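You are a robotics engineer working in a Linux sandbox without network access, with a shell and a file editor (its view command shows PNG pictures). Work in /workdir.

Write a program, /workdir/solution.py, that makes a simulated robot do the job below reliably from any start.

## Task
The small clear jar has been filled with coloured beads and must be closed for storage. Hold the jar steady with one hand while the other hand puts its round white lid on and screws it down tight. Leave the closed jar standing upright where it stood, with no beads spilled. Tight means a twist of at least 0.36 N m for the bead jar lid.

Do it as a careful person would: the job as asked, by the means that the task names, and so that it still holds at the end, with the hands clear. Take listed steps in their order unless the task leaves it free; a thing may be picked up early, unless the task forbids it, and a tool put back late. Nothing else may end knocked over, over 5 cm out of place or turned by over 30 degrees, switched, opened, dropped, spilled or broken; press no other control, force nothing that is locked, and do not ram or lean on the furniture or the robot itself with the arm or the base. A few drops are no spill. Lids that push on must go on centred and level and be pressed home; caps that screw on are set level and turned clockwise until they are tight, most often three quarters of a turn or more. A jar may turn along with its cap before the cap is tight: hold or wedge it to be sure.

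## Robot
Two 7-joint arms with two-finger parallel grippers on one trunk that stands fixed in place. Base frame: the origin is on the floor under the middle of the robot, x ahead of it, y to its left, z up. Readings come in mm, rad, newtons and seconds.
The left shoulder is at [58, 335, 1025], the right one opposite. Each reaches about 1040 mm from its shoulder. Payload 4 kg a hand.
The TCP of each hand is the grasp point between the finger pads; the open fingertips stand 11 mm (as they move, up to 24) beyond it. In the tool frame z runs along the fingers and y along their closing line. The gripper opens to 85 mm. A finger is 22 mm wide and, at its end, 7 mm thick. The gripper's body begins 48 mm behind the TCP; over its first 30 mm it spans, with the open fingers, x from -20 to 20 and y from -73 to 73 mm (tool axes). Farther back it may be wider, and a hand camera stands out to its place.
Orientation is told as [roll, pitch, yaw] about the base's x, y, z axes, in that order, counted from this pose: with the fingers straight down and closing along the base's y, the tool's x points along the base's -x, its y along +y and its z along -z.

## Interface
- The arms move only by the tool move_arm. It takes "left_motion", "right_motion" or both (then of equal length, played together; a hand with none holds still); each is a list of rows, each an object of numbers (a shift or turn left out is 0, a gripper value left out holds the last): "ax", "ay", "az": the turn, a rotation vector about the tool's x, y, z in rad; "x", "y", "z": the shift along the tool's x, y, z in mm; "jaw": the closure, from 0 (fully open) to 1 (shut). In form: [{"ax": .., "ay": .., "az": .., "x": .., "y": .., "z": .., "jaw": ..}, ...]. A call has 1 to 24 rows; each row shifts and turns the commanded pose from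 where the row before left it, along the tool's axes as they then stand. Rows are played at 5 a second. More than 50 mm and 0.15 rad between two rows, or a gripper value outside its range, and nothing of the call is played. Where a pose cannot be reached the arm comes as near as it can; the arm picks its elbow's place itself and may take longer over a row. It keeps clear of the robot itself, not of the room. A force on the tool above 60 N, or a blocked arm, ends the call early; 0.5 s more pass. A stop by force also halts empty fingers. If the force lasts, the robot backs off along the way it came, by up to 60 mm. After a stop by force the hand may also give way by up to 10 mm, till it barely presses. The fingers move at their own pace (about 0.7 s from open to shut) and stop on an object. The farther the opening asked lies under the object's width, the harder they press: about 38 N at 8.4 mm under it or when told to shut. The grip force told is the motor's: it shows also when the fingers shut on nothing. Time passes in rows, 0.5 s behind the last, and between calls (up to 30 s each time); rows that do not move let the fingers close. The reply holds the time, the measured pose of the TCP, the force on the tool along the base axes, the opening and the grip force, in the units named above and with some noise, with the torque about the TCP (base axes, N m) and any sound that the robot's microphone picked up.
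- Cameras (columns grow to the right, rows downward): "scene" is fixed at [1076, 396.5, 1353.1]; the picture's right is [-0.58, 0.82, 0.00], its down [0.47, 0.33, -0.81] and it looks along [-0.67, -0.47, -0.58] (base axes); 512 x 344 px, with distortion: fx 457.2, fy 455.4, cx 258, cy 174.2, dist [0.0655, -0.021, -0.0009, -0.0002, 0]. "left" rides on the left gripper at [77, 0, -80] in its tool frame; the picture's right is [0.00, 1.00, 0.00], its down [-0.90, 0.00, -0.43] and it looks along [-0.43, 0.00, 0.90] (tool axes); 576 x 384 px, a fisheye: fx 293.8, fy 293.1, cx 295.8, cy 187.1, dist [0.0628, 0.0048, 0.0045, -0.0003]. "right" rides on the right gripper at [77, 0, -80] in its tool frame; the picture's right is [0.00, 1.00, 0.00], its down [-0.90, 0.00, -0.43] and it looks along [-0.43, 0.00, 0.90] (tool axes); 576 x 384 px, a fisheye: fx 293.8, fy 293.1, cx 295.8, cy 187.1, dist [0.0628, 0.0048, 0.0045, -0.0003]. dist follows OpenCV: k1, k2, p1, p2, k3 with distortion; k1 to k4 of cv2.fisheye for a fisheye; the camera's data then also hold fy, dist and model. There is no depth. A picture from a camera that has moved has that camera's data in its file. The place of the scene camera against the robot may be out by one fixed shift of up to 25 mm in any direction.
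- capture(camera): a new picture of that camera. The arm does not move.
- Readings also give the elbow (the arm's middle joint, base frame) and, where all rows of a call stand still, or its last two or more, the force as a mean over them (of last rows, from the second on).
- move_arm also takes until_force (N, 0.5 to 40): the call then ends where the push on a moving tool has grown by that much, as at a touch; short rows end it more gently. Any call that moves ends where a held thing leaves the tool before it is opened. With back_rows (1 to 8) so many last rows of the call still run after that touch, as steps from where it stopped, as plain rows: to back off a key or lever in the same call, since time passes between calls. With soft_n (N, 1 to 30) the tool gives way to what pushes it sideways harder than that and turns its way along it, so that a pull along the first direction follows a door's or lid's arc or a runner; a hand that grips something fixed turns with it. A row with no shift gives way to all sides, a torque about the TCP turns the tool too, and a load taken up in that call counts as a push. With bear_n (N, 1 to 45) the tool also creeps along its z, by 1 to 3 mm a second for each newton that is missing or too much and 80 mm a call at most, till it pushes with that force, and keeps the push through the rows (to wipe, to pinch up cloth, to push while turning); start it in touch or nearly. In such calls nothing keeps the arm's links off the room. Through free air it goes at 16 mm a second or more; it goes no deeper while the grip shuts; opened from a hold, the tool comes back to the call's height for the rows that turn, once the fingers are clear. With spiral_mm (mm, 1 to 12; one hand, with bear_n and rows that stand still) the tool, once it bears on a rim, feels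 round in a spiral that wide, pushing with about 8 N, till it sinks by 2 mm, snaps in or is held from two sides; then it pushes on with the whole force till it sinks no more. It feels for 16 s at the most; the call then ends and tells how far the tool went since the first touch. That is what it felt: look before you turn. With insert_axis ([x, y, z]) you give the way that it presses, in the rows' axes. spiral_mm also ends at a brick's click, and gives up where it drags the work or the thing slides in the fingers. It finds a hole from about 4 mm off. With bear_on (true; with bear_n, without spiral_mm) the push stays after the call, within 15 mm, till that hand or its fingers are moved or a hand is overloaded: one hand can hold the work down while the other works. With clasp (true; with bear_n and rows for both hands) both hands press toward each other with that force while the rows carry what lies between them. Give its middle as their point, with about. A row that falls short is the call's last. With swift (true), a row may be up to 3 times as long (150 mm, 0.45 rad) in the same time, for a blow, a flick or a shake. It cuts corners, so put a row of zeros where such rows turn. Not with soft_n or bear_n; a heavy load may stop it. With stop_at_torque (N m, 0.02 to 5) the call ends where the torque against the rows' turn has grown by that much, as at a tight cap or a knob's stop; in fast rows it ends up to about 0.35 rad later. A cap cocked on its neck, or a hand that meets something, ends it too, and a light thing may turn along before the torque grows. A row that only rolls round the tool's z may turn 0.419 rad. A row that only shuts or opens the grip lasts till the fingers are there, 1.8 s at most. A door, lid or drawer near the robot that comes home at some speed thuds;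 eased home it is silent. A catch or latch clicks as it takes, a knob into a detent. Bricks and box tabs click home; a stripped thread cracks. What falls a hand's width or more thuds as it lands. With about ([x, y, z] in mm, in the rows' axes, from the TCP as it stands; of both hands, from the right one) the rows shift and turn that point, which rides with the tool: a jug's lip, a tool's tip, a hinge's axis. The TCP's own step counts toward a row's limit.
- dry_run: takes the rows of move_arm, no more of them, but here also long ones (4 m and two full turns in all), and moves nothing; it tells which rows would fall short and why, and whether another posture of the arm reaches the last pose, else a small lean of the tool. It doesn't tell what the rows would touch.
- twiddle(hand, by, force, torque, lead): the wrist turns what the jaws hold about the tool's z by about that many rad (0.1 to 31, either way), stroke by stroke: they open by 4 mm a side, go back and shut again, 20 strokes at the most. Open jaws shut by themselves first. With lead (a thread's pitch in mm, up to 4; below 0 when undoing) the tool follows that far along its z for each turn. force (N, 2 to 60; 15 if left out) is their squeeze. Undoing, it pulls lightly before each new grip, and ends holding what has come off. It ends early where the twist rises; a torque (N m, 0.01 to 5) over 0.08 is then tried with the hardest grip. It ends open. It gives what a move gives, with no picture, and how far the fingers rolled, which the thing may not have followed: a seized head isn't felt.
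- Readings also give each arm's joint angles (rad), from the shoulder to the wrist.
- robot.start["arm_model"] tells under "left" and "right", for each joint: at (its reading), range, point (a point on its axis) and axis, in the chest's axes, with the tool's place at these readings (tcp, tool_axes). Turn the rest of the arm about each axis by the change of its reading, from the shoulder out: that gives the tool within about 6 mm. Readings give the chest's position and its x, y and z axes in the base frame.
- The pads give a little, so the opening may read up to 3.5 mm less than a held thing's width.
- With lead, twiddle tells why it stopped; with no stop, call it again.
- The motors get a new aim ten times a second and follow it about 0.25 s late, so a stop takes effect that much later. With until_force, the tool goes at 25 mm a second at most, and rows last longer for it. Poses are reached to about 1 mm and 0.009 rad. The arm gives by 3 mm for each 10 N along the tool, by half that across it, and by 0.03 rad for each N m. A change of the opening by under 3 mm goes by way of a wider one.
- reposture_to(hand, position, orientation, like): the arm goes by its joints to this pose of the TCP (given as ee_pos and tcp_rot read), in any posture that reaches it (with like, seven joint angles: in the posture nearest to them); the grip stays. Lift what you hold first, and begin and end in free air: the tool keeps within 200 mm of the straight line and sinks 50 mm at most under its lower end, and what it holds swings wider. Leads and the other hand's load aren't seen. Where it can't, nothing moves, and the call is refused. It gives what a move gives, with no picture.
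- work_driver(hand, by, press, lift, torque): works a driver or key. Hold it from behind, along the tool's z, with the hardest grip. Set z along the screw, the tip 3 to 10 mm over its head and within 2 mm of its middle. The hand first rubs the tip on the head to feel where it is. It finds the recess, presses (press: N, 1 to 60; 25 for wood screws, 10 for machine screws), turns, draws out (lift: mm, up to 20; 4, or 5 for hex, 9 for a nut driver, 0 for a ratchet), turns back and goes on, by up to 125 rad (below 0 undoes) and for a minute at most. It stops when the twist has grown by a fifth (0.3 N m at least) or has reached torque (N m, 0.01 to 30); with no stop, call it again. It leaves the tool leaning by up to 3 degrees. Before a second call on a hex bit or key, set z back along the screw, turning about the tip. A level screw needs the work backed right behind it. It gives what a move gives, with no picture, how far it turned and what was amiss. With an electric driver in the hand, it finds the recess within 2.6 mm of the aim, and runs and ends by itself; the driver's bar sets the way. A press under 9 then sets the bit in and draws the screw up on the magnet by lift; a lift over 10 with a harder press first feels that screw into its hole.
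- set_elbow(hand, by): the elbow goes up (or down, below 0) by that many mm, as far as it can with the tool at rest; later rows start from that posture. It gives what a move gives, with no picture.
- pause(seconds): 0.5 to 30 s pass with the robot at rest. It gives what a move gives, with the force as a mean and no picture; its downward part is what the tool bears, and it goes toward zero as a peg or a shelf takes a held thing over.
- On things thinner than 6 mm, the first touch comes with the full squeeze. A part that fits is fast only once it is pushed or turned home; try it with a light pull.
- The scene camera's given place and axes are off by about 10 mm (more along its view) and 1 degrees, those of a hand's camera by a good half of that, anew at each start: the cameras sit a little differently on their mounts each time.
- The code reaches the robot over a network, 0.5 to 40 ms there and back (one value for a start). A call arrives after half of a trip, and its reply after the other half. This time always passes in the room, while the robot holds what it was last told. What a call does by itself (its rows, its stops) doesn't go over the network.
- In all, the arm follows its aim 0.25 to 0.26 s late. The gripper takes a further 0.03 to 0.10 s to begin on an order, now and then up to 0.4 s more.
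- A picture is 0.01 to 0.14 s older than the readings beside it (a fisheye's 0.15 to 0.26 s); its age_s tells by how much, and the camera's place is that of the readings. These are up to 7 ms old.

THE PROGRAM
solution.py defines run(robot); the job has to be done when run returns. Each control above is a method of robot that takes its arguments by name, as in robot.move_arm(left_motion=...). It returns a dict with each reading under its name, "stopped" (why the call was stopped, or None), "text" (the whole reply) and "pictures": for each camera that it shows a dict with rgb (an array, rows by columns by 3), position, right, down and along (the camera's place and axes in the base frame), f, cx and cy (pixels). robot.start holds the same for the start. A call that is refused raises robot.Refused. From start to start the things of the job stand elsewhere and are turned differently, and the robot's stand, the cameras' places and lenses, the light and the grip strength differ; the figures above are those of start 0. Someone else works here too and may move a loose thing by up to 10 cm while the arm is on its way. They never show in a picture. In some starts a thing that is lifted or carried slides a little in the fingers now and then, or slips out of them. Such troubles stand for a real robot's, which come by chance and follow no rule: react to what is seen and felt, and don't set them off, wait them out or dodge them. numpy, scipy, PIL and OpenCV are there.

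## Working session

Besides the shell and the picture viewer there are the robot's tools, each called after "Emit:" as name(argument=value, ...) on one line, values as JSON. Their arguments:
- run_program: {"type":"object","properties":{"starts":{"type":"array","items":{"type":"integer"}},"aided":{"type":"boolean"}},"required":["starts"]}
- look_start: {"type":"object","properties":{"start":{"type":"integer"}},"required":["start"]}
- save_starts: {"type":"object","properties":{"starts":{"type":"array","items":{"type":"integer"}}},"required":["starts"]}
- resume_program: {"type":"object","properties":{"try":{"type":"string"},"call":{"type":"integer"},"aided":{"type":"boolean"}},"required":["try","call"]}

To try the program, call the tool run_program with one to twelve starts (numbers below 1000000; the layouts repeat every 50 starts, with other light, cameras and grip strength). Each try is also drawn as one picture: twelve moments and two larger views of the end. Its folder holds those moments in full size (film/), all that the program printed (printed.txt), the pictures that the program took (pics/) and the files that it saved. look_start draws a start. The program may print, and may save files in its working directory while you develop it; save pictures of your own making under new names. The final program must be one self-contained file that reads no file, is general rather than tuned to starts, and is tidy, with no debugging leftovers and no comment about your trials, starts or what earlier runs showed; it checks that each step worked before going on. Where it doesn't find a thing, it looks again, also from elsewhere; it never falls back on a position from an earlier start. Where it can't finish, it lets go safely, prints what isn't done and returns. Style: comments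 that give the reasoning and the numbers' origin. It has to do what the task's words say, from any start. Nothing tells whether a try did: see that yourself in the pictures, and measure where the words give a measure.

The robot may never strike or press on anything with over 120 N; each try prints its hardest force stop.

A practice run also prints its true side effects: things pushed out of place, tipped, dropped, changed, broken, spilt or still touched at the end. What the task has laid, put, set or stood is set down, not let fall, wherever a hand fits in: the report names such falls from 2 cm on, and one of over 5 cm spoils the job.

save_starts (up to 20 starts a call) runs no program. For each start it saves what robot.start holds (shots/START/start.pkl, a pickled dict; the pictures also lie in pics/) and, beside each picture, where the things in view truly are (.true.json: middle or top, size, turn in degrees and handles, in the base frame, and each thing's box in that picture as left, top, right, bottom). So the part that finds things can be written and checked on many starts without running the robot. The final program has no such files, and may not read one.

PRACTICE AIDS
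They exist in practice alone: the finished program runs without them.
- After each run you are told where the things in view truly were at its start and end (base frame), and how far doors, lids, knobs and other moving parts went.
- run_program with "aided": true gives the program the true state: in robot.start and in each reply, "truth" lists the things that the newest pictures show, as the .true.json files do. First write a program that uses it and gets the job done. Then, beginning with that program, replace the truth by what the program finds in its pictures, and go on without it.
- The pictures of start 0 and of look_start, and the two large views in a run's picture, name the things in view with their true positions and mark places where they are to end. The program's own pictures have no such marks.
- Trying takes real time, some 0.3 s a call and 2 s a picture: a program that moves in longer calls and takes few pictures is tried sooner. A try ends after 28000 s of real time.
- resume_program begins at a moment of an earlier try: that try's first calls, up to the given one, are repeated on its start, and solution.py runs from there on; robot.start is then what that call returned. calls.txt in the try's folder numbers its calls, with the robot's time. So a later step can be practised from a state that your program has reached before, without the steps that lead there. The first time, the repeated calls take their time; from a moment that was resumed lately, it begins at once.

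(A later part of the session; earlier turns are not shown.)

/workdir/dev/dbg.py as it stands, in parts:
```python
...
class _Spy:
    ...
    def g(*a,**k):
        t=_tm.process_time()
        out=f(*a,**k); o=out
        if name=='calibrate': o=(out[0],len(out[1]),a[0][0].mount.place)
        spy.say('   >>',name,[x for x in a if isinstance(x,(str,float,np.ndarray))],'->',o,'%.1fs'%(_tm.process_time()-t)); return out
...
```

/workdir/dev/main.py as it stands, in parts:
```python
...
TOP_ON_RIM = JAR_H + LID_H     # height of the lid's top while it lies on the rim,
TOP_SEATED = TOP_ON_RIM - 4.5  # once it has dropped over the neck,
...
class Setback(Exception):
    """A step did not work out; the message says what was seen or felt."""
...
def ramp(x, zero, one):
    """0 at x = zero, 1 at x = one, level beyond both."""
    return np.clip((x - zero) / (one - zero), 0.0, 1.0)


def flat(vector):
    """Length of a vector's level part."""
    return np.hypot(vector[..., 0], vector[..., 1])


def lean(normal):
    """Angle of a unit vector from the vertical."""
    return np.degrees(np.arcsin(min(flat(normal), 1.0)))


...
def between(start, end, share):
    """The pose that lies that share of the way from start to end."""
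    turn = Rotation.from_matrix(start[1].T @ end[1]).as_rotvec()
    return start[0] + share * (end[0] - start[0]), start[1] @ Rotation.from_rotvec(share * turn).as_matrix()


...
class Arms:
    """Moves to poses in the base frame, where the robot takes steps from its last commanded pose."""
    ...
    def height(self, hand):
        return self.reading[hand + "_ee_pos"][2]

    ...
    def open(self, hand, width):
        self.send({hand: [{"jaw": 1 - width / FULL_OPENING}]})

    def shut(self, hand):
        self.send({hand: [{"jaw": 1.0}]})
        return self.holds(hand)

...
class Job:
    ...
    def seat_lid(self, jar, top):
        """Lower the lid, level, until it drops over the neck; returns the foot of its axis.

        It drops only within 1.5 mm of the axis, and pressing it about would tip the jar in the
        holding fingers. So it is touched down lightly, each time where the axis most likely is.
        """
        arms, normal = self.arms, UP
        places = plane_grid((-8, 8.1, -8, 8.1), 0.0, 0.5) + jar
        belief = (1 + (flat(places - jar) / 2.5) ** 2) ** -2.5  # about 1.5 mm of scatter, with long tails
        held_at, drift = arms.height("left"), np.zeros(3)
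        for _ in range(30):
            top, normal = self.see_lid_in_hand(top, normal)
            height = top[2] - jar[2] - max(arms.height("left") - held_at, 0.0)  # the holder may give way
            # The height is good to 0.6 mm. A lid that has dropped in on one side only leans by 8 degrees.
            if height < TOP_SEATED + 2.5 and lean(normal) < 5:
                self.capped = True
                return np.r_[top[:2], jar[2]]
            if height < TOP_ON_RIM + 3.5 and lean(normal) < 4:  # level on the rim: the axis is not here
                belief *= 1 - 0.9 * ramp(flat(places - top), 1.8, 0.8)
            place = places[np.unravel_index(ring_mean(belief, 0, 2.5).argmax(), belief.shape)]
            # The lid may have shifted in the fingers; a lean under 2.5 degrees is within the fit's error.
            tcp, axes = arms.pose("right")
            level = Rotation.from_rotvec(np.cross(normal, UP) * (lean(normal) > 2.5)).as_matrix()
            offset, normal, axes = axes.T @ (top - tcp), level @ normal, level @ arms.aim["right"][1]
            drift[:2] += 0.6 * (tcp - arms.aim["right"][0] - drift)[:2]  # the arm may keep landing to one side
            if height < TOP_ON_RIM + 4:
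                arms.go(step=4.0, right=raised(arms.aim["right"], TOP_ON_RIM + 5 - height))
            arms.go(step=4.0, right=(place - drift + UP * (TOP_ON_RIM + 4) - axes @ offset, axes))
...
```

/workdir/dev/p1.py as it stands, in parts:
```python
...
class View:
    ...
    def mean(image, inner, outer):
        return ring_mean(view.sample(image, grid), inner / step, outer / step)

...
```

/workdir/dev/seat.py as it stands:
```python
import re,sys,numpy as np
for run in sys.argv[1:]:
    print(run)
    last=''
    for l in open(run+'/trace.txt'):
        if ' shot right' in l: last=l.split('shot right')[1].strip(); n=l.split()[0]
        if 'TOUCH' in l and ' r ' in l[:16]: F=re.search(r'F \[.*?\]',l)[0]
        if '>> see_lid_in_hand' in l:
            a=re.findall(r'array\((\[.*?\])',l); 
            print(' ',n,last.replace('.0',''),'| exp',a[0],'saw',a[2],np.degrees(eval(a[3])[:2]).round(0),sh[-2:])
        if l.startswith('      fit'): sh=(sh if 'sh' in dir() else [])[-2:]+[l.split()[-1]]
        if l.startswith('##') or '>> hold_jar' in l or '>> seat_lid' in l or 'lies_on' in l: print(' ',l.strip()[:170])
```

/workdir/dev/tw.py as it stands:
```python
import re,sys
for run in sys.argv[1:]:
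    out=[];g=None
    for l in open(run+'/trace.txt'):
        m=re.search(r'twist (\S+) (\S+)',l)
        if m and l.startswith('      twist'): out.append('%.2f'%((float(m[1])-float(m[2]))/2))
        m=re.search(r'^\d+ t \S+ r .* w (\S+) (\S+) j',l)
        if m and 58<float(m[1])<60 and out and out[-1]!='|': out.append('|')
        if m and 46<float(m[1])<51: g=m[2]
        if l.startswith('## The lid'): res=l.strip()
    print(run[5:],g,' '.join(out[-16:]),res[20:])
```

```bash
cd /workdir; python3 dev/tw.py runs/018* | cut -c1-140; python3 dev/t31.py | grep 018_ | cut -c1-45; python3 dev/seat.py runs/018* | grep -E " t[1-9][0-9]* \| exp" | cut -c1-150; cat > dev/fault.py <<'E'

# ======== fault injection (practice only)
import os as _os
_run2=run
def run(robot):
    n=int(_os.getcwd().split('start')[-1].split('/')[0]) if 'start' in _os.getcwd() else -1
    fault=FAULTS.get(n,''); print('cwd',_os.getcwd(),'fault',fault); done=set()
    def once(k):
        if k in fault.split() and k not in done: done.add(k); return True
    def drop(job,hand):
        job.arms.open(hand,70.); job.arms.shut(hand) if 0 else None; raise Setback('injected drop')
    f0=Job.seat_lid
    def seat(s,jar,top):
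        if once('over'): drop(s,'right')
        if once('rim'):
            s.arms.go(step=4.,right=(s.arms.aim['right'][0]+[3.5,0,-8],s.arms.aim['right'][1])); drop(s,'right')
        if once('edge'):
            s.arms.go(step=4.,right=(s.arms.aim['right'][0]+[6,-11,0],s.arms.aim['right'][1])); drop(s,'right')
        if once('beside'):
            s.arms.go(step=4.,right=(s.arms.aim['right'][0]+[0,-32,0],s.arms.aim['right'][1])); drop(s,'right')
        if once('near'):
            s.arms.go(step=4.,right=(s.arms.aim['right'][0]+[10,-62,0],s.arms.aim['right'][1])); drop(s,'right')
        return f0(s,jar,top)
    Job.seat_lid=seat
    f1=Job.turn_lid
    def turn(s,jar,start,sense):
        for t in f1(s,jar,start,sense):
            if sense>0 and s.turned>100 and once('jam'): t=0.35
            if sense>0 and s.turned>130 and once('mid'): raise Setback('injected stop')
            yield t
    Job.turn_lid=turn
    f2=Job.find
    def find(s):
        j,l=f2(s)
        if once('jarmoved'): j=j+[-30,60,0]
        elif l is not None and once('lidmoved'): l=l+[30,-50,0]
        return j,l
    Job.find=find
    f3=Arms.go
    def go(s,step=40.,**g):
        import sys
        if step==15. and sys._getframe(1).f_code.co_name=='carry':
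            (h,p),=g.items(); job=sys._getframe(1).f_locals['self']
            if once('jarback' if job.tight else 'jardrop'):
                f3(s,step,**{h:between(s.aim[h],p,.5)}); drop(job,h)
        return f3(s,step,**g)
    Arms.go=go
    _run2(robot)
E
cat > dev/buildf.sh <<'E'
#!/bin/sh
cd /workdir/dev; cat main.py dbg.py fault.py > ../solution.py; echo "FAULTS=$1" >> ../solution.py; python3 -m py_compile ../solution.py
E
sh dev/buildf.sh "{58:'jarmoved over',59:'rim jardrop',60:'jam jarback',61:'mid lidmoved',62:'edge',63:'beside',64:'near'}"
```

```text
018_start26 42.0 0.06 0.05 0.04 0.04 | 0.03 0.01 0.03 0.04 0.02 | 0.11 0.31 0.45 0.51 0.57  0.57 N m after 265 degrees.
018_start27 29.3 -0.01 0.04 | 0.00 0.03 0.05 0.04 0.06 | 0.15 0.36 0.47 0.53 0.53 0.53 0.48  0.53 N m after 268 degrees.
018_start28 32.6 0.03 0.03 -0.00 | 0.06 0.01 0.05 0.04 0.06 0.15 0.34 0.35 0.43 0.50 0.52 0.59  0.60 N m after 271 degrees.
018_start29 35.0 0.01 0.04 0.04 | 0.04 0.03 0.04 0.09 0.04 | 0.14 0.35 0.47 0.48 0.54 0.58  0.59 N m after 266 degrees.
018_start50 28.5 0.06 | 0.01 0.07 0.04 0.04 0.05 | 0.17 0.37 0.46 0.52 0.54 0.56 0.53 0.51  0.55 N m after 269 degrees.
018_start51 40.5 0.05 0.04 0.01 | 0.04 0.03 0.07 0.03 0.03 | 0.15 0.34 0.46 0.52 0.54 0.59  0.60 N m after 266 degrees.
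018_start52 34.7 0.01 0.08 0.04 0.02 | 0.07 -0.01 0.04 0.04 0.03 | 0.21 0.34 0.45 0.48 0.57  0.57 N m after 264 degrees.
018_start53 28.3 0.05 0.03 | 0.03 0.01 0.06 0.01 0.06 | 0.15 0.34 0.42 0.48 0.52 0.55 0.62  0.63 N m after 269 degrees.
018_start54 42.4 0.03 0.05 0.05 | 0.04 0.04 0.01 0.06 0.02 | 0.12 0.33 0.43 0.48 0.51 0.57  0.57 N m after 267 degrees.
018_start55 34.4 0.06 0.03 0.01 | 0.01 0.04 -0.01 0.05 0.01 | 0.17 0.36 0.43 0.52 0.55 0.61  0.62 N m after 266 degrees.
018_start56 28.3 0.01 0.04 0.03 0.04 | 0.01 -0.02 0.05 0.04 0.04 | 0.15 0.36 0.46 0.47 0.59  0.60 N m after 264 degrees.
018_start57 30.3 0.03 0.05 0.01 | 0.04 0.03 0.04 0.05 0.01 | 0.08 0.35 0.47 0.49 0.56 0.59  0.59 N m after 266 degrees.
018_start26 1 s-est [-0.2 -0.7] s-mech [-0.2 
018_start27 6 s-est [-1.3  0.9] s-mech [-2.  
018_start28 2 s-est [-1.  -0.1] s-mech [-2.8 
018_start29 1 s-est [-0.   0.1] s-mech [-0.8 
018_start50 1 s-est [0.5 1.5] s-mech [0.4 1.6
018_start51 1 s-est [0.1 0.1] s-mech [-2.   1
018_start52 1 s-est [ 1.2 -0.1] s-mech [ 0.5 
018_start53 3 s-est [-1.  -1.2] s-mech [-0.7 
018_start54 1 s-est [-0.5 -0.3] s-mech [0.2 0
018_start55 1 s-est [0.2 0.5] s-mech [1.3 0.4
018_start56 1 s-est [-0.4 -0.2] s-mech [ 0.3 
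018_start57 1 s-est [-0.2  0.2] s-mech [-0.2 
  44 jar[740, 110, 828] y37 t0 lid[741, 110, 872] y-65 t1 | exp [741.19, 109.78, 877.27] saw [742.59, 111.93, 875.73] [ 0. -0.] ['0.97', '1.0']
  48 jar[740, 110, 828] y37 t0 lid[741, 108, 861] y-65 t1 | exp [741.8 , 110.06, 865.74] saw [741.78, 110.04, 865.79] [ 0. -1.] ['0.97', '1.0']
  53 jar[740, 110, 828] y37 t0 lid[739, 106, 861] y-65 t1 | exp [740.41, 108.21, 865.78] saw [740.41, 108.19, 865.75] [-0. -1.] ['0.99', '0.99']
  58 jar[740, 110, 828] y37 t0 lid[738, 109, 862] y-65 t1 | exp [739.31, 111.29, 866.05] saw [739.35, 111.26, 866.02] [ 0. -1.] ['0.97', '0.94']
  68 jar[740, 110, 828] y37 t0 lid[739, 109, 861] y-65 t1 | exp [740.53, 110.57, 865.76] saw [740.62, 110.63, 865.67] [ 0. -0.] ['0.99', '1.0']
  44 jar[754, 197, 828] y-154 t0 lid[756, 197, 869] y-68 t1 | exp [755.17, 197.7 , 876.51] saw [756.41, 198.25, 873.99] [1. 2.] ['0.88', '1.0']
  48 jar[754, 197, 828] y-154 t0 lid[755, 196, 862] y-68 t1 | exp [756.11, 197.35, 866.89] saw [756.17, 197.26, 866.89] [1. 1.] ['0.96', '0.99']
  62 jar[800, 101, 828] y-157 t0 lid[800, 101, 873] y-72 t1 | exp [800.73, 101.51, 877.46] saw [800.48, 101.21, 878.39] [-1.  1.] ['0.93', '0.94']
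  44 jar[733, 175, 828] y57 t1 lid[732, 173, 875] y-67 t1 | exp [732.54, 175.81, 878.42] saw [733.2 , 173.17, 882.15] [ 1. -0.] ['0.99', '0.99']
  48 jar[733, 175, 828] y57 t1 lid[733, 175, 857] y-67 t1 | exp [733.92, 175.46, 864.15] saw [734.03, 175.43, 863.92] [ 1. -0.] ['1.0', '0.99']
  64 jar[779, 161, 828] y144 t0 lid[779, 161, 870] y-66 t1 | exp [778.26, 161.21, 877.61] saw [778.75, 162.33, 876.56] [-1.  1.] ['0.92', '1.0']
  68 jar[779, 160, 828] y144 t1 lid[778, 159, 858] y-65 t4 | exp [778.75, 160.83, 864.86] saw [778.4 , 160.05, 864.22] [-2. -2.] ['0.9', '0.97']
```

Emit:
run_program(starts=[58], aided=true)

```text
start 58: the program ran to its end; ended at 324 s after 209 calls; force stops 0; side effects: none; picture: runs/019_start58/film.png
truly, at the start (base frame, mm): bead jar middle [929.0, 256.0, 828.0], turned -51.0 degrees
truly, at the end (base frame, mm): bead jar middle [930.0, 258.0, 828.0], turned -53.0 degrees; bead jar lid middle [930.0, 258.0, 854.0], turned 26.0 degrees
truly, parts that move: stamping press lid turns from 0 (shut) to 181 (open) degrees: 181 at the start, 181 to 181 on the way, 181 at the end
cwd /workdir/runs/019_start58 fault jarmoved over
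Setback: the jar is no longer where it was seen
Setback: injected drop
The lid is tight: 0.61 N m after 268 degrees.
Done: the closed jar stands in its place.
calls 209 t 324.0
```

```bash
cd /workdir/dev; python3 - <<'E'
s=open('main.py').read()
def rep(a,b,n=1):
    global s
    assert s.count(a)==n,(s.count(a),a)
    s=s.replace(a,b)
rep('''        held_at, drift = arms.height("left"), np.zeros(3)
''','''        held_at, drift, on_rim = arms.height("left"), np.zeros(3), 0.0
''')
a=s.index('            # The height is good to 0.6 mm.'); b=s.index('            place = places[np.unravel')
s=s[:a]+'''            if height < TOP_ON_RIM + 3.5 and lean(normal) < 5:  # dropped in on one side only, it leans by 8
                # All heights may be off by the same 2 mm, so a doubtful one is held against the others.
                on_rim = max(on_rim, min(height, TOP_ON_RIM + 2))
                if height < max(TOP_SEATED + 1.5, on_rim - 3):
                    self.capped = True
                    return np.r_[top[:2], jar[2]]
                belief *= 1 - 0.9 * ramp(height, TOP_SEATED, TOP_ON_RIM - 1) * ramp(flat(places - top), 1.8, 0.8)
'''+s[b:]
open('main.py','w').write(s)
E
cd ..; python3 dev/seat.py runs/019_start58 | cut -c1-150; sh dev/buildf.sh "{58:'jarmoved over',59:'rim jardrop',60:'jam jarback',61:'mid lidmoved',62:'edge',63:'beside',64:'near'}"
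```

```text
runs/019_start58
  ## Setback: the jar is no longer where it was seen
  >> hold_jar [array([785.72, 157.72, 799.55]), np.float64(-80.0), np.float64(68.0)] -> [779.72 158.41 799.56] 0.3s
  ## Setback: injected drop
  >> lid_lies_on_jar [] -> True 0.1s
  >> hold_jar [array([781.54, 159.17, 799.55]), np.float64(-80.0), np.float64(68.0)] -> [778.72 157.95 799.55] 0.2s
  117 jar[777, 159, 828] y-53 t0 lid[777, 159, 857] y-72 t0 | exp [776.34, 157.48, 864.05] saw [776.77, 158.13, 862.02] [-0.  1.] ['0.92', '0.97']
  >> seat_lid [array([778.72, 157.95, 799.55]), array([776.34, 157.48, 864.05])] -> [776.77 158.13 799.55] 0.1s
  ## The lid is tight: 0.61 N m after 268 degrees.
  ## Done: the closed jar stands in its place.
  ## calls 209 t 324.0
```

Emit:
run_program(starts=[59,60,61,62,63,64], aided=true)

```text
start 59: the program ran to its end; ended at 415 s after 307 calls; force stops 0; side effects: none; picture: runs/020_start59/film.png
truly, at the start (base frame, mm): bead jar middle [889.0, -139.0, 828.0], turned -119.0 degrees
truly, at the end (base frame, mm): bead jar middle [890.0, -140.0, 828.0], turned -128.0 degrees; bead jar lid middle [890.0, -140.0, 854.0], turned 20.0 degrees
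truly, parts that move: stamping press lid turns from 0 (shut) to 181 (open) degrees: 181 at the start, 181 to 181 on the way, 181 at the end
cwd /workdir/runs/020_start59 fault rim jardrop
Setback: injected drop
Setback: injected drop
The lid is tight: 0.57 N m after 273 degrees.
Done: the closed jar stands in its place.
calls 307 t 415.0

start 60: the program ran to its end; ended at 413 s after 285 calls; force stops 0; side effects: none; picture: runs/020_start60/film.png
truly, at the start (base frame, mm): bead jar middle [922.0, 149.0, 828.0], turned 150.0 degrees
truly, at the end (base frame, mm): bead jar middle [922.0, 150.0, 828.0], turned 135.0 degrees; bead jar lid middle [922.0, 150.0, 854.0], turned 71.0 degrees
truly, parts that move: stamping press lid turns from 0 (shut) to 181 (open) degrees: 181 at the start, 181 to 181 on the way, 181 at the end
cwd /workdir/runs/020_start60 fault jam jarback
Setback: the lid jams too early to be on straight
The lid is tight: 0.48 N m after 278 degrees.
Setback: injected drop
Done: the closed jar stands in its place.
calls 285 t 413.3

start 61: the program ran to its end; ended at 523 s after 407 calls; force stops 0; side effects: none; picture: runs/020_start61/film.png
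truly, at the start (base frame, mm): bead jar middle [744.0, -168.0, 828.0], turned 136.0 degrees; bead jar lid middle [770.0, -90.0, 805.0], turned -90.0 degrees
truly, at the end (base frame, mm): bead jar middle [743.0, -168.0, 828.0], turned 139.0 degrees; bead jar lid middle [743.0, -168.0, 854.0], turned 35.0 degrees; grey ink pad lid middle [929.0, -122.0, 820.0], turned 2.0 degrees; grey ink pad middle [929.0, -122.0, 814.0], turned 2.0 degrees
truly, parts that move: stamping press lid turns from 0 (shut) to 181 (open) degrees: 181 at the start, 181 to 181 on the way, 181 at the end
cwd /workdir/runs/020_start61 fault mid lidmoved
Setback: the jar does not stand where both hands can work on it
Setback: the lid does not drop over the neck
Setback: injected stop
The lid is tight: 0.58 N m after 266 degrees.
Done: the closed jar stands in its place.
calls 407 t 523.0

start 62: the program ran to its end; ended at 1403 s after 1235 calls; force stops 0; side effects: none; picture: runs/020_start62/film.png
truly, at the start (base frame, mm): bead jar middle [682.0, 92.0, 828.0], turned -84.0 degrees; bead jar lid middle [770.0, -90.0, 805.0], turned -90.0 degrees
truly, at the end (base frame, mm): bead jar middle [679.0, 90.0, 828.0], turned -90.0 degrees; grey ink pad lid middle [929.0, -122.0, 820.0], turned 2.0 degrees; bead jar lid middle [866.0, 70.0, 806.0], turned 49.0 degrees; grey ink pad middle [929.0, -122.0, 814.0], turned 2.0 degrees
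truly, parts that move: stamping press lid turns from 0 (shut) to 181 (open) degrees: 181 at the start, 181 to 181 on the way, 181 at the end
cwd /workdir/runs/020_start62 fault edge
Setback: injected drop
Setback: there is no spot on the desk where both hands can work on the jar
Setback: the lid turns without getting tight
While letting go: the right hand does not reach its pose
While letting go: the right hand does not reach its pose
Setback: the lid does not drop over the neck
Setback: the lid does not drop over the neck
Setback: the lid does not drop over the neck
Setback: the lid does not drop over the neck
Setback: the lid does not drop over the neck
Not done: the lid is not screwed on tight.
calls 1235 t 1403.2

start 63: the program ran to its end; ended at 1564 s after 1424 calls; force stops 0; side effects: none; picture: runs/020_start63/film.png
truly, at the start (base frame, mm): bead jar middle [798.0, -119.0, 828.0], turned -86.0 degrees
truly, at the end (base frame, mm): bead jar middle [799.0, -119.0, 828.0], turned -81.0 degrees; bead jar lid middle [742.0, -38.0, 805.0], turned 47.0 degrees
truly, parts that move: stamping press lid turns from 0 (shut) to 181 (open) degrees: 181 at the start, 181 to 181 on the way, 181 at the end
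cwd /workdir/runs/020_start63 fault beside
Setback: injected drop
Setback: the lid does not drop over the neck
Setback: the lid does not drop over the neck
Setback: the lid does not drop over the neck
Setback: the lid does not drop over the neck
Setback: the lid does not drop over the neck
Setback: the lid does not drop over the neck
Setback: the lid does not drop over the neck
While letting go: a move was stopped: stopped in row 4 (right hand): the held thing left the tool; the commanded pose is now the measured one
Not done: the lid is not screwed on tight.
calls 1424 t 1563.8

start 64: the program ran to its end; ended at 299 s after 198 calls; force stops 0; side effects: none; picture: runs/020_start64/film.png
truly, at the start (base frame, mm): bead jar middle [849.0, 76.0, 828.0], turned -156.0 degrees
truly, at the end (base frame, mm): bead jar middle [851.0, 76.0, 828.0], turned -158.0 degrees; bead jar lid middle [851.0, 76.0, 854.0], turned 20.0 degrees
truly, parts that move: stamping press lid turns from 0 (shut) to 181 (open) degrees: 181 at the start, 181 to 181 on the way, 181 at the end
cwd /workdir/runs/020_start64 fault near
Setback: injected drop
The lid is tight: 0.57 N m after 267 degrees.
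Done: the closed jar stands in its place.
calls 198 t 298.6
```

```bash
cd /workdir; python3 dev/seat.py runs/020_start61 | cut -c1-150 | head -42;  python3 dev/seat.py runs/020_start59 | cut -c1-150 | head -30; python3 dev/seat.py runs/020_start62 | cut -c1-150 | head -14; python3 dev/seat.py runs/020_start63 | cut -c1-150 | head -8
```

```text
runs/020_start61
  ## Setback: the jar does not stand where both hands can work on it
  >> hold_jar [array([674.14,  19.51, 800.71]), np.float64(-65.0), np.float64(95.0)] -> [677.71  20.34 800.71] 0.2s
  92 jar[679, 20, 828] y138 t0 lid[676, 22, 870] y-65 t0 | exp [677.71,  20.34, 877.71] saw [675.44,  21.67, 878.62] [-1.  1.] ['0.96', '0.85']
  96 jar[679, 20, 828] y138 t0 lid[679, 20, 857] y-65 t0 | exp [678.66,  20.07, 865.62] saw [678.73,  20.14, 865.2 ] [-1.  2.] ['0.99', '0.9']
  101 jar[679, 20, 829] y138 t0 lid[678, 21, 862] y-65 t1 | exp [678.14,  20.44, 867.9 ] saw [678.11,  20.41, 867.85] [-1.  2.] ['0.99', '0.9']
  106 jar[679, 20, 828] y138 t0 lid[678, 21, 861] y-65 t1 | exp [677.91,  20.51, 869.65] saw [677.93,  20.78, 868.97] [-1.  1.] ['0.96', '0.99']
  111 jar[679, 20, 828] y138 t0 lid[677, 19, 862] y-65 t0 | exp [676.69,  19.4 , 869.29] saw [676.67,  19.25, 869.64] [-1.  1.] ['0.99', '0.94']
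  116 jar[679, 20, 828] y138 t0 lid[677, 21, 861] y-65 t0 | exp [676.7 ,  21.45, 869.53] saw [676.63,  21.36, 869.96] [-1.  2.] ['0.99', '0.94']
  121 jar[679, 20, 828] y138 t0 lid[679, 18, 862] y-65 t0 | exp [678.72,  18.44, 870.16] saw [678.78,  18.75, 868.93] [-2.  1.] ['0.92', '0.99']
  126 jar[679, 20, 828] y138 t0 lid[679, 22, 861] y-65 t0 | exp [678.98,  21.74, 868.63] saw [678.91,  21.45, 869.76] [-1.  1.] ['0.92', '0.92']
  131 jar[679, 20, 828] y138 t0 lid[675, 21, 861] y-65 t0 | exp [674.5 ,  20.61, 869.9 ] saw [674.47,  20.57, 870.06] [-1.  1.] ['0.99', '0.9']
  136 jar[679, 20, 828] y138 t0 lid[679, 24, 862] y-65 t0 | exp [678.2 ,  23.46, 870.15] saw [678.24,  23.41, 870.37] [-1.  1.] ['0.96', '0.89']
  141 jar[679, 20, 828] y138 t0 lid[681, 21, 862] y-65 t0 | exp [681.23,  21.32, 870.28] saw [681.14,  21.23, 870.45] [-1.  1.] ['0.99', '0.85']
  146 jar[679, 20, 828] y138 t0 lid[677, 17, 862] y-65 t0 | exp [676.94,  16.33, 870.35] saw [677.19,  16.78, 869.1 ] [-1.  1.] ['0.94', '0.97']
  151 jar[679, 20, 828] y138 t0 lid[680, 19, 862] y-65 t0 | exp [679.69,  19.18, 869.2 ] saw [679.6 ,  19.01, 869.4 ] [-2.  1.] ['0.94', '1.0']
  156 jar[679, 20, 828] y138 t0 lid[677, 23, 861] y-65 t0 | exp [676.69,  22.8 , 869.2 ] saw [676.68,  22.75, 869.7 ] [-1.  1.] ['0.99', '0.96']
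  161 jar[679, 20, 828] y138 t0 lid[676, 19, 861] y-65 t0 | exp [675.87,  19.26, 869.71] saw [675.95,  19.51, 868.7 ] [-1.  1.] ['0.99', '0.96']
  166 jar[679, 20, 828] y138 t0 lid[675, 18, 862] y-65 t0 | exp [674.77,  18.01, 868.7 ] saw [674.79,  18.07, 868.43] [-1.  1.] ['0.99', '0.99']
  171 jar[679, 20, 828] y138 t0 lid[675, 23, 861] y-65 t0 | exp [674.79,  22.97, 868.53] saw [674.61,  22.59, 869.96] [-2.  1.] ['1.0', '0.89']
  176 jar[679, 20, 828] y138 t0 lid[682, 23, 862] y-65 t0 | exp [681.21,  22.59, 870.16] saw [681.23,  22.5 , 870.42] [-1.  1.] ['0.99', '0.85']
  181 jar[679, 20, 828] y139 t0 lid[679, 17, 862] y-65 t0 | exp [679.03,  16.4 , 870.32] saw [679.18,  16.83, 868.69] [-2.  1.] ['0.9', '0.99']
  186 jar[679, 20, 828] y138 t0 lid[681, 20, 862] y-65 t0 | exp [680.88,  19.83, 868.79] saw [680.66,  19.35, 870.4 ] [-2.  1.] ['0.99', '0.83']
  191 jar[679, 20, 828] y139 t0 lid[678, 19, 861] y-65 t0 | exp [678.05,  18.95, 870.2 ] saw [678.34,  19.34, 868.52] [-1.  1.] ['0.99', '0.99']
  196 jar[679, 20, 828] y139 t0 lid[680, 24, 862] y-65 t0 | exp [679.66,  24.11, 868.5 ] saw [679.4 ,  23.75, 870.18] [-1.  1.] ['0.96', '0.88']
  201 jar[679, 20, 828] y139 t0 lid[677, 18, 861] y-65 t0 | exp [676.9 ,  17.68, 870.19] saw [677.  ,  17.92, 869.47] [-1.  1.] ['0.99', '0.89']
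  206 jar[679, 20, 828] y139 t0 lid[676, 24, 862] y-65 t0 | exp [675.6 ,  23.82, 869.37] saw [675.57,  23.69, 869.88] [-2.  1.] ['0.99', '0.94']
  211 jar[679, 20, 828] y139 t0 lid[682, 17, 862] y-65 t0 | exp [681.37,  17.09, 869.98] saw [681.45,  17.28, 869.12] [-1.  1.] ['0.97', '1.0']
  216 jar[679, 20, 828] y139 t0 lid[674, 21, 861] y-65 t0 | exp [674.35,  20.88, 869.12] saw [674.25,  20.83, 869.46] [-1.  1.] ['0.99', '0.92']
  221 jar[679, 20, 828] y139 t0 lid[677, 24, 862] y-65 t0 | exp [676.66,  24.53, 869.36] saw [676.67,  24.17, 870.57] [-1.  1.] ['1.0', '0.9']
  226 jar[679, 20, 828] y139 t0 lid[680, 22, 862] y-65 t0 | exp [679.57,  21.27, 870.77] saw [679.54,  21.5 , 870.08] [-1.  1.] ['0.96', '0.88']
  231 jar[679, 20, 828] y139 t0 lid[676, 16, 862] y-64 t0 | exp [675.74,  16.  , 870.08] saw [675.86,  16.38, 868.75] [-1.  1.] ['0.96', '0.96']
  236 jar[679, 20, 828] y139 t0 lid[674, 18, 861] y-64 t0 | exp [673.26,  18.78, 868.65] saw [673.42,  18.77, 868.68] [-1.  1.] ['0.99', '1.0']
  ## Setback: the lid does not drop over the neck
  >> lid_lies_on_jar [] -> False 0.1s
  >> hold_jar [array([676.13,  21.06, 800.71]), np.float64(-65.0), np.float64(95.0)] -> [678.55  19.81 800.71] 0.2s
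  282 jar[679, 20, 828] y139 t0 lid[679, 19, 869] y-64 t0 | exp [678.55,  19.81, 877.71] saw [678.89,  19.27, 877.13] [-1.  1.] ['0.93', '1.0']
  286 jar[678, 20, 828] y139 t0 lid[678, 20, 857] y-64 t0 | exp [678.36,  19.77, 863.93] saw [678.32,  19.53, 864.6 ] [-1.  1.] ['1.0', '0.92']
  >> seat_lid [array([678.55,  19.81, 800.71]), array([678.55,  19.81, 877.71])] -> [678.32  19.53 800.71] 0.3s
  ## Setback: injected stop
  >> lid_lies_on_jar [] -> True 0.1s
  >> hold_jar [array([677.2 ,  16.8 , 800.71]), np.float64(-65.0), np.float64(95.0)] -> [677.75  18.72 800.71] 0.2s
runs/020_start59
  ## Setback: injected drop
  >> hold_jar [array([799.26,  -0.33, 800.71]), np.float64(-75.0), np.float64(73.0)] -> [799.45   0.54 800.71] 0.2s
  ## Setback: injected drop
  >> lid_lies_on_jar [] -> True 0.1s
  >> hold_jar [array([797.89,   1.  , 800.71]), np.float64(-75.0), np.float64(73.0)] -> [802.2   -0.23 800.71] 0.1s
  119 jar[800, 1, 828] y-118 t0 lid[804, -1, 860] y-69 t9 | exp [803.94,  -0.02, 865.21] saw [804.2 ,  -0.63, 865.55] [ 7. -4.] ['1.0', '1.0']
  124 jar[800, 2, 828] y-118 t0 lid[802, 0, 861] y-69 t0 | exp [802.09,  -0.01, 867.19] saw [802.2 ,  -0.06, 867.28] [0. 0.] ['1.0', '0.99']
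  129 jar[801, 2, 828] y-118 t0 lid[802, -2, 861] y-69 t0 | exp [802.42,  -1.97, 867.19] saw [802.47,  -1.96, 867.12] [0. 1.] ['0.99', '1.0']
  134 jar[801, 2, 828] y-118 t0 lid[802, -1, 861] y-69 t0 | exp [801.87,  -0.36, 867.02] saw [801.79,  -0.37, 867.09] [0. 0.] ['1.0', '1.0']
  139 jar[801, 2, 828] y-118 t0 lid[803, 0, 861] y-69 t0 | exp [802.97,   0.43, 867.29] saw [803.02,   0.42, 867.25] [0. 0.] ['1.0', '0.99']
  144 jar[801, 2, 828] y-118 t0 lid[801, 1, 861] y-69 t0 | exp [801.53,   1.32, 867.05] saw [801.5 ,   1.33, 867.11] [0. 0.] ['1.0', '1.0']
  149 jar[801, 2, 828] y-118 t0 lid[801, -1, 861] y-69 t0 | exp [800.7 ,  -0.57, 867.21] saw [800.66,  -0.56, 867.26] [0. 0.] ['1.0', '0.96']
  154 jar[801, 2, 828] y-118 t0 lid[805, 0, 863] y-69 t0 | exp [804.94,   0.24, 868.75] saw [805.01,   0.22, 868.56] [-0.  0.] ['1.0', '1.0']
  159 jar[802, 2, 828] y-118 t0 lid[803, -1, 861] y-69 t0 | exp [803.49,  -1.07, 867.15] saw [803.52,  -1.06, 867.16] [0. 0.] ['1.0', '1.0']
  164 jar[801, 2, 828] y-118 t0 lid[805, 2, 863] y-69 t0 | exp [804.51,   2.12, 868.75] saw [804.41,   2.13, 868.9 ] [0. 0.] ['1.0', '1.0']
  169 jar[801, 2, 828] y-118 t0 lid[801, -3, 861] y-70 t0 | exp [800.86,  -2.87, 867.11] saw [800.82,  -2.87, 867.21] [-0. -0.] ['0.99', '0.96']
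  174 jar[801, 2, 828] y-119 t0 lid[801, 1, 861] y-70 t0 | exp [800.59,   1.64, 866.91] saw [800.73,   1.66, 866.75] [0. 0.] ['1.0', '0.99']
  179 jar[801, 2, 828] y-119 t0 lid[800, 0, 862] y-70 t0 | exp [799.65,  -0.05, 867.26] saw [799.44,  -0.02, 867.52] [-0.  0.] ['0.97', '1.0']
  184 jar[801, 2, 828] y-119 t0 lid[803, 2, 862] y-70 t0 | exp [802.72,   2.39, 867.82] saw [802.92,   2.4 , 867.53] [0. 0.] ['1.0', '1.0']
  189 jar[802, 2, 828] y-119 t0 lid[804, -2, 862] y-70 t0 | exp [803.6 ,  -1.82, 867.51] saw [803.61,  -1.85, 867.42] [0. 0.] ['0.99', '1.0']
  194 jar[801, 2, 828] y-119 t0 lid[800, -2, 861] y-70 t0 | exp [800.06,  -1.84, 867.14] saw [799.84,  -1.8 , 867.52] [-0. -0.] ['0.99', '1.0']
  199 jar[801, 2, 828] y-119 t0 lid[803, -4, 861] y-70 t0 | exp [803.21,  -3.19, 867.52] saw [803.44,  -3.23, 867.15] [-0.  0.] ['0.97', '1.0']
  204 jar[802, 2, 828] y-119 t0 lid[806, -2, 863] y-70 t0 | exp [806.15,  -1.64, 868.75] saw [806.15,  -1.63, 868.76] [0. 0.] ['1.0', '1.0']
  209 jar[801, 2, 828] y-119 t0 lid[802, 3, 862] y-70 t0 | exp [802.17,   3.37, 867.26] saw [802.1 ,   3.4 , 867.35] [-0.  0.] ['1.0', '1.0']
  214 jar[801, 2, 828] y-119 t0 lid[801, 2, 857] y-70 t0 | exp [800.8 ,   2.39, 862.75] saw [800.81,   2.42, 862.71] [-0.  0.] ['1.0', '0.99']
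  >> seat_lid [array([802.2 ,  -0.23, 800.71]), array([803.94,  -0.02, 865.21])] -> [800.81   2.42 800.71] 2.5s
  ## The lid is tight: 0.57 N m after 273 degrees.
  ## Done: the closed jar stands in its place.
  ## calls 307 t 415.0
runs/020_start62
  >> hold_jar [array([686.37,  89.18, 799.19]), np.float64(-65.0), np.float64(95.0)] -> [681.19  91.76 799.2 ] 0.2s
  ## Setback: injected drop
  >> lid_lies_on_jar [] -> False 0.1s
  ## Setback: there is no spot on the desk where both hands can work on the jar
  >> lid_lies_on_jar [] -> False 0.1s
  >> hold_jar [array([686.17,  88.9 , 799.19]), np.float64(-65.0), np.float64(95.0)] -> [682.29  90.6  799.19] 0.2s
  97 jar[682, 91, 828] y-84 t1 lid[681, 91, 874] y-180 t172 | exp [682.29,  90.6 , 876.19] saw [680.  ,  88.17, 875.95] [-2. -7.] ['0.9', '1.0']
  101 jar[682, 91, 828] y-84 t1 lid[682, 94, 862] y-180 t179 | exp [681.78,  91.31, 864.04] saw [681.78,  91.34, 863.9 ] [-1. -0.] ['0.94', '1.0']
  106 jar[682, 91, 828] y-84 t1 lid[683, 92, 862] y-180 t179 | exp [682.68,  89.64, 863.6 ] saw [682.7 ,  89.63, 863.53] [-1. -1.] ['0.93', '1.0']
  111 jar[682, 91, 828] y-84 t1 lid[683, 93, 862] y-180 t179 | exp [682.3 ,  90.63, 863.43] saw [682.28,  90.62, 863.51] [-1. -1.] ['0.93', '1.0']
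  116 jar[682, 91, 828] y-84 t0 lid[683, 93, 862] y-180 t179 | exp [682.28,  90.52, 863.61] saw [682.3 ,  90.53, 863.51] [-0. -0.] ['0.93', '1.0']
  121 jar[682, 91, 828] y-84 t0 lid[684, 93, 862] y-180 t179 | exp [683.3 ,  90.43, 863.41] saw [683.24,  90.4 , 863.55] [-0. -0.] ['0.93', '1.0']
  126 jar[682, 91, 828] y-84 t0 lid[681, 92, 862] y-180 t179 | exp [680.84,  89.9 , 863.65] saw [680.89,  89.96, 863.47] [-1.  0.] ['0.94', '1.0']
runs/020_start63
  >> hold_jar [array([759.42,  39.58, 800.16]), np.float64(-85.0), np.float64(75.0)] -> [757.14  41.02 800.17] 0.2s
  ## Setback: injected drop
  >> lid_lies_on_jar [] -> False 0.1s
  >> hold_jar [array([756.79,  39.06, 800.16]), np.float64(-80.0), np.float64(80.0)] -> [759.03  41.22 800.16] 0.2s
  100 jar[759, 41, 828] y-84 t1 lid[760, 39, 868] y80 t176 | exp [759.03,  41.22, 877.16] saw [760.34,  41.  , 874.68] [0. 5.] ['0.93', '0.99']
  104 jar[759, 41, 828] y-84 t0 lid[758, 40, 862] y80 t179 | exp [758.45,  40.74, 868.39] saw [758.47,  40.81, 868.24] [0. 0.] ['0.97', '0.99']
  109 jar[759, 41, 828] y-84 t0 lid[759, 41, 862] y80 t179 | exp [759.33,  41.73, 868.46] saw [759.37,  41.72, 868.41] [ 0. -0.] ['0.93', '0.94']Exception ignored on flushing sys.stdout:
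BrokenPipeError: [Errno 32] Broken pipe
```

```bash
cd /workdir; grep -n -B14 -A12 "While letting go" runs/020_start62/trace.txt | grep -v -e "twist" | cut -c1-260 | head -50; cat > dev/t35.py <<'E'
import re,glob,numpy as np
np.set_printoptions(precision=1,suppress=True,linewidth=200)
R=[]
for f in sorted(glob.glob('runs/01[6789]*/trace.txt')+glob.glob('runs/02*/trace.txt')):
    fits=[];ref=None
    for l in open(f):
        if l.startswith('      fit'): fits.append(np.array(l.split('[')[1].split(']')[0].split(),float))
        m=re.search(r"^\d+ t \S+ r \d+ p (\[.*?\]).* w (\S+)",l)
        if m:
            z=eval(m[1])[2]
            if ref is None and len(fits)>1 and fits[-1][2]<816 and np.linalg.norm(fits[-1][:2]-fits[-2][:2])<1.5 and 48<float(m[2])<50.5 and z>860: ref=fits[-1][2]-fits[-2][2]; z0=zl; desk=fits[-2][2]-11
            zl=z
        if '>> seat_lid' in l and ref is not None:
            R.append((fits[-1][2]-desk-62.5,ref,fits[-1][2]-desk-62.5-ref,zl-z0+11-62.5)); print(f[5:16],np.array(R[-1])); break
R=np.array(R); print(R.mean(0),R.std(0))
E
python3 dev/t35.py
```

```text
640-        err r push<turn_lid [-6.13 -5.22  2.25] [  8.29  -2.7  -10.54]
642-267 t 374.0 r 3 p [676.9, 78.9, 873.4] F [-1.3, -0.2, 3.3] T [0.04, 0.05, 0.01] w 48.4 40.9 j [ 0.1 -0.6  0.1  0.5]  
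643-        err r push<turn_lid [-6.68 -5.22  2.32] [ 7.43 -0.93 -3.79]
645-## Setback: the lid turns without getting tight
646-268 t 376.1 r 8 p [676.6, 79.5, 877.4] F [-0.4, -0.1, 0.0] T [-0.02, 0.01, 0.01] w 48.4 41.0 j [ 0.1 -0.6  0.1  0.5]  
647-        err r feel<lay_lid_back [-6.98 -4.62  0.32] [ 6.61 -0.35 -3.79]
648-269 t 377.3 r 3 p [677.0, 79.5, 894.4] F [-0.1, -0.8, -0.5] T [0.01, 0.01, 0.02] w 48.4 41.2 j [ 0.1 -0.6  0.1  0.5]  
649-        err r go<go [-6.58 -4.62 -0.32] [ 6.61 -0.35 -3.79]
650-270 t 379.8 r 9 p [857.6, 65.6, 894.9] F [-0.5, -0.3, 0.1] T [-0.04, 0.01, -0.01] w 48.4 41.8 j [ 0.3 -0.3  0.1  0.3]  
651-        err r go<go [-7.87 -4.43 -0.13] [ 6.29 -2.07 -9.99]
652-271 t 381.3 r 5 p [857.1, 64.1, 838.8] F [-0.1, -0.1, -0.5] T [-0.05, 0.02, 0.01] w 48.4 41.0 j [ 0.3 -0.3  0.1  0.4]  
653-        err r go<go [-8.37 -5.93 -0.23] [  6.29  -2.07 -11.99]
654:## While letting go: the right hand does not reach its pose
655-272 t 385.0 r 24 p [859.3, 63.7, 822.8] F [0.3, 0.2, 1.8] T [-0.04, -0.07, 0.0] w 48.4 41.2 j [ 0.3 -0.3  0.1  0.4] stopped in row 16 (right hand): TOUCH 
656-        err r feel<withdraw [-6.17 -6.33 27.77] [  5.74  -2.52 -10.7 ]
657-273 t 386.2 r 2 p [858.6, 63.2, 822.9] F [0.7, -0.3, -0.4] T [0.0, -0.01, 0.0] w 65.3 0.1 j [ 0.3 -0.3  0.1  0.4]  
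658-        err r open<release [-6.87 -6.83  0.1 ] [  5.74  -2.52 -10.7 ]
659-274 t 387.9 r 6 p [858.0, 63.9, 910.4] F [0.4, 0.0, -0.4] T [0.0, 0.0, 0.0] w 65.3 0.1 j [ 0.3 -0.3  0.1  0.3]  
660-        err r go<go [-7.47 -6.13 -0.69] [  4.47  -0.97 -10.71]
661-275 t 391.3 r 14 p [629.4, -367.3, 1058.2] F [-0.3, -0.4, 0.1] T [-0.01, -0.02, 0.04] w 65.3 0.1 j [-0.3 -0.2 -0.1  0.2]  
662-        err r go<go [-10.6  -7.3  -1.8] [  2.11  -1.62 -10.47]
663:## While letting go: the right hand does not reach its pose
664-276 t 392.4 l 24 p [678.3, 100.4, 825.3] F [0.4, 0.3, -0.7] T [-0.02, -0.07, 0.04] w 46.8 39.8 j [-0.7 -1.3  0.4  1.4] stopped in row 3 (left hand): TOUCH 
665-        err l feel<withdraw [ 0.   0.1 44. ] [-1.5  -1.47  1.9 ]
666-277 t 393.7 l 2 p [678.2, 100.4, 825.3] F [-0.3, 0.4, 0.1] T [-0.04, 0.03, 0.0] w 66.5 0.1 j [-0.7 -1.3  0.4  1.4]  
667-        err l open<release [-0.1  0.1  0. ] [-1.5  -1.47  1.9 ]
668-278 t 395.5 l 6 p [677.7, 99.5, 910.7] F [0.2, -0.2, -0.8] T [0.04, -0.01, 0.0] w 66.5 0.1 j [-0.7 -1.3  0.3  1.2]  
669-        err l go<go [-0.6  -0.8  -0.49] [ 0.28 -0.56  1.9 ]
670-279 t 398.5 l 11 p [639.3, 358.9, 1060.4] F [0.1, -0.7, 0.0] T [0.03, 0.03, 0.02] w 66.5 0.1 j [-0.2 -0.2 -0.1  0.1]  
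671-        err l go<go [-0.7 -1.1  0.4] [-1.41 -1.6  -2.01]
672-280 t 399.7 l 2 p [639.3, 359.1, 1060.3] F [0.2, -0.3, 0.3] T [0.01, -0.03, -0.04] w 85.4 0.1 j [-0.2 -0.2 -0.1  0.1]  
673-        err l open<release [-0.7 -0.9  0.3] [-1.41 -1.6  -2.01]
674-281 t 400.6 reposture left [640.1, 360.4, 1060.2] [0.002, 0.787, -3.141] [-0.173, 0.22, -0.101, 1.876, -0.15, 0.264, 0.213] None
675-   >> let_go [] -> None 0.0s
016_start11 [ 1.2  2.  -0.8  2.3]
016_start19 [ 0.4  1.9 -1.5 -0.5]
017_start20 [ 0.9  1.2 -0.3 -0.4]
017_start21 [ 0.2  1.7 -1.5 -0.2]
017_start22 [ 2.1  3.5 -1.3 -0.2]
017_start23 [ 0.   1.5 -1.4 -0.1]
017_start24 [-0.6  0.9 -1.5 -0.4]
017_start25 [ 2.8  3.7 -0.9  1.8]
018_start26 [ 1.   2.4 -1.4 -0.3]
018_start27 [ 1.4  4.1 -2.7 -0.3]
018_start28 [ 0.9  2.5 -1.6 -0.1]
018_start29 [-0.8  1.1 -1.9 -0.3]
018_start50 [-0.8  0.6 -1.4 -0.3]
018_start52 [ 2.1  2.4 -0.3  2.3]
018_start53 [ 1.3  2.9 -1.6 -0.2]
018_start54 [-0.5  1.4 -1.9 -0.7]
018_start55 [ 0.3  1.7 -1.4 -0.2]
018_start56 [-0.3  1.6 -1.9 -0.4]
018_start57 [-0.4  1.7 -2.1 -0.6]
019_start58 [ 0.9  2.3 -1.4  3.4]
020_start59 [ 0.2  2.1 -1.9 -1.1]
020_start60 [ 2.1  4.  -1.9 -0.3]
020_start61 [ 0.7  0.6  0.1 -0.5]
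020_start62 [7.  2.3 4.7 4.1]
020_start64 [-2.6 -1.  -1.7 -2.3]
[ 0.8  2.  -1.2  0.2] [1.7 1.1 1.3 1.4]
```

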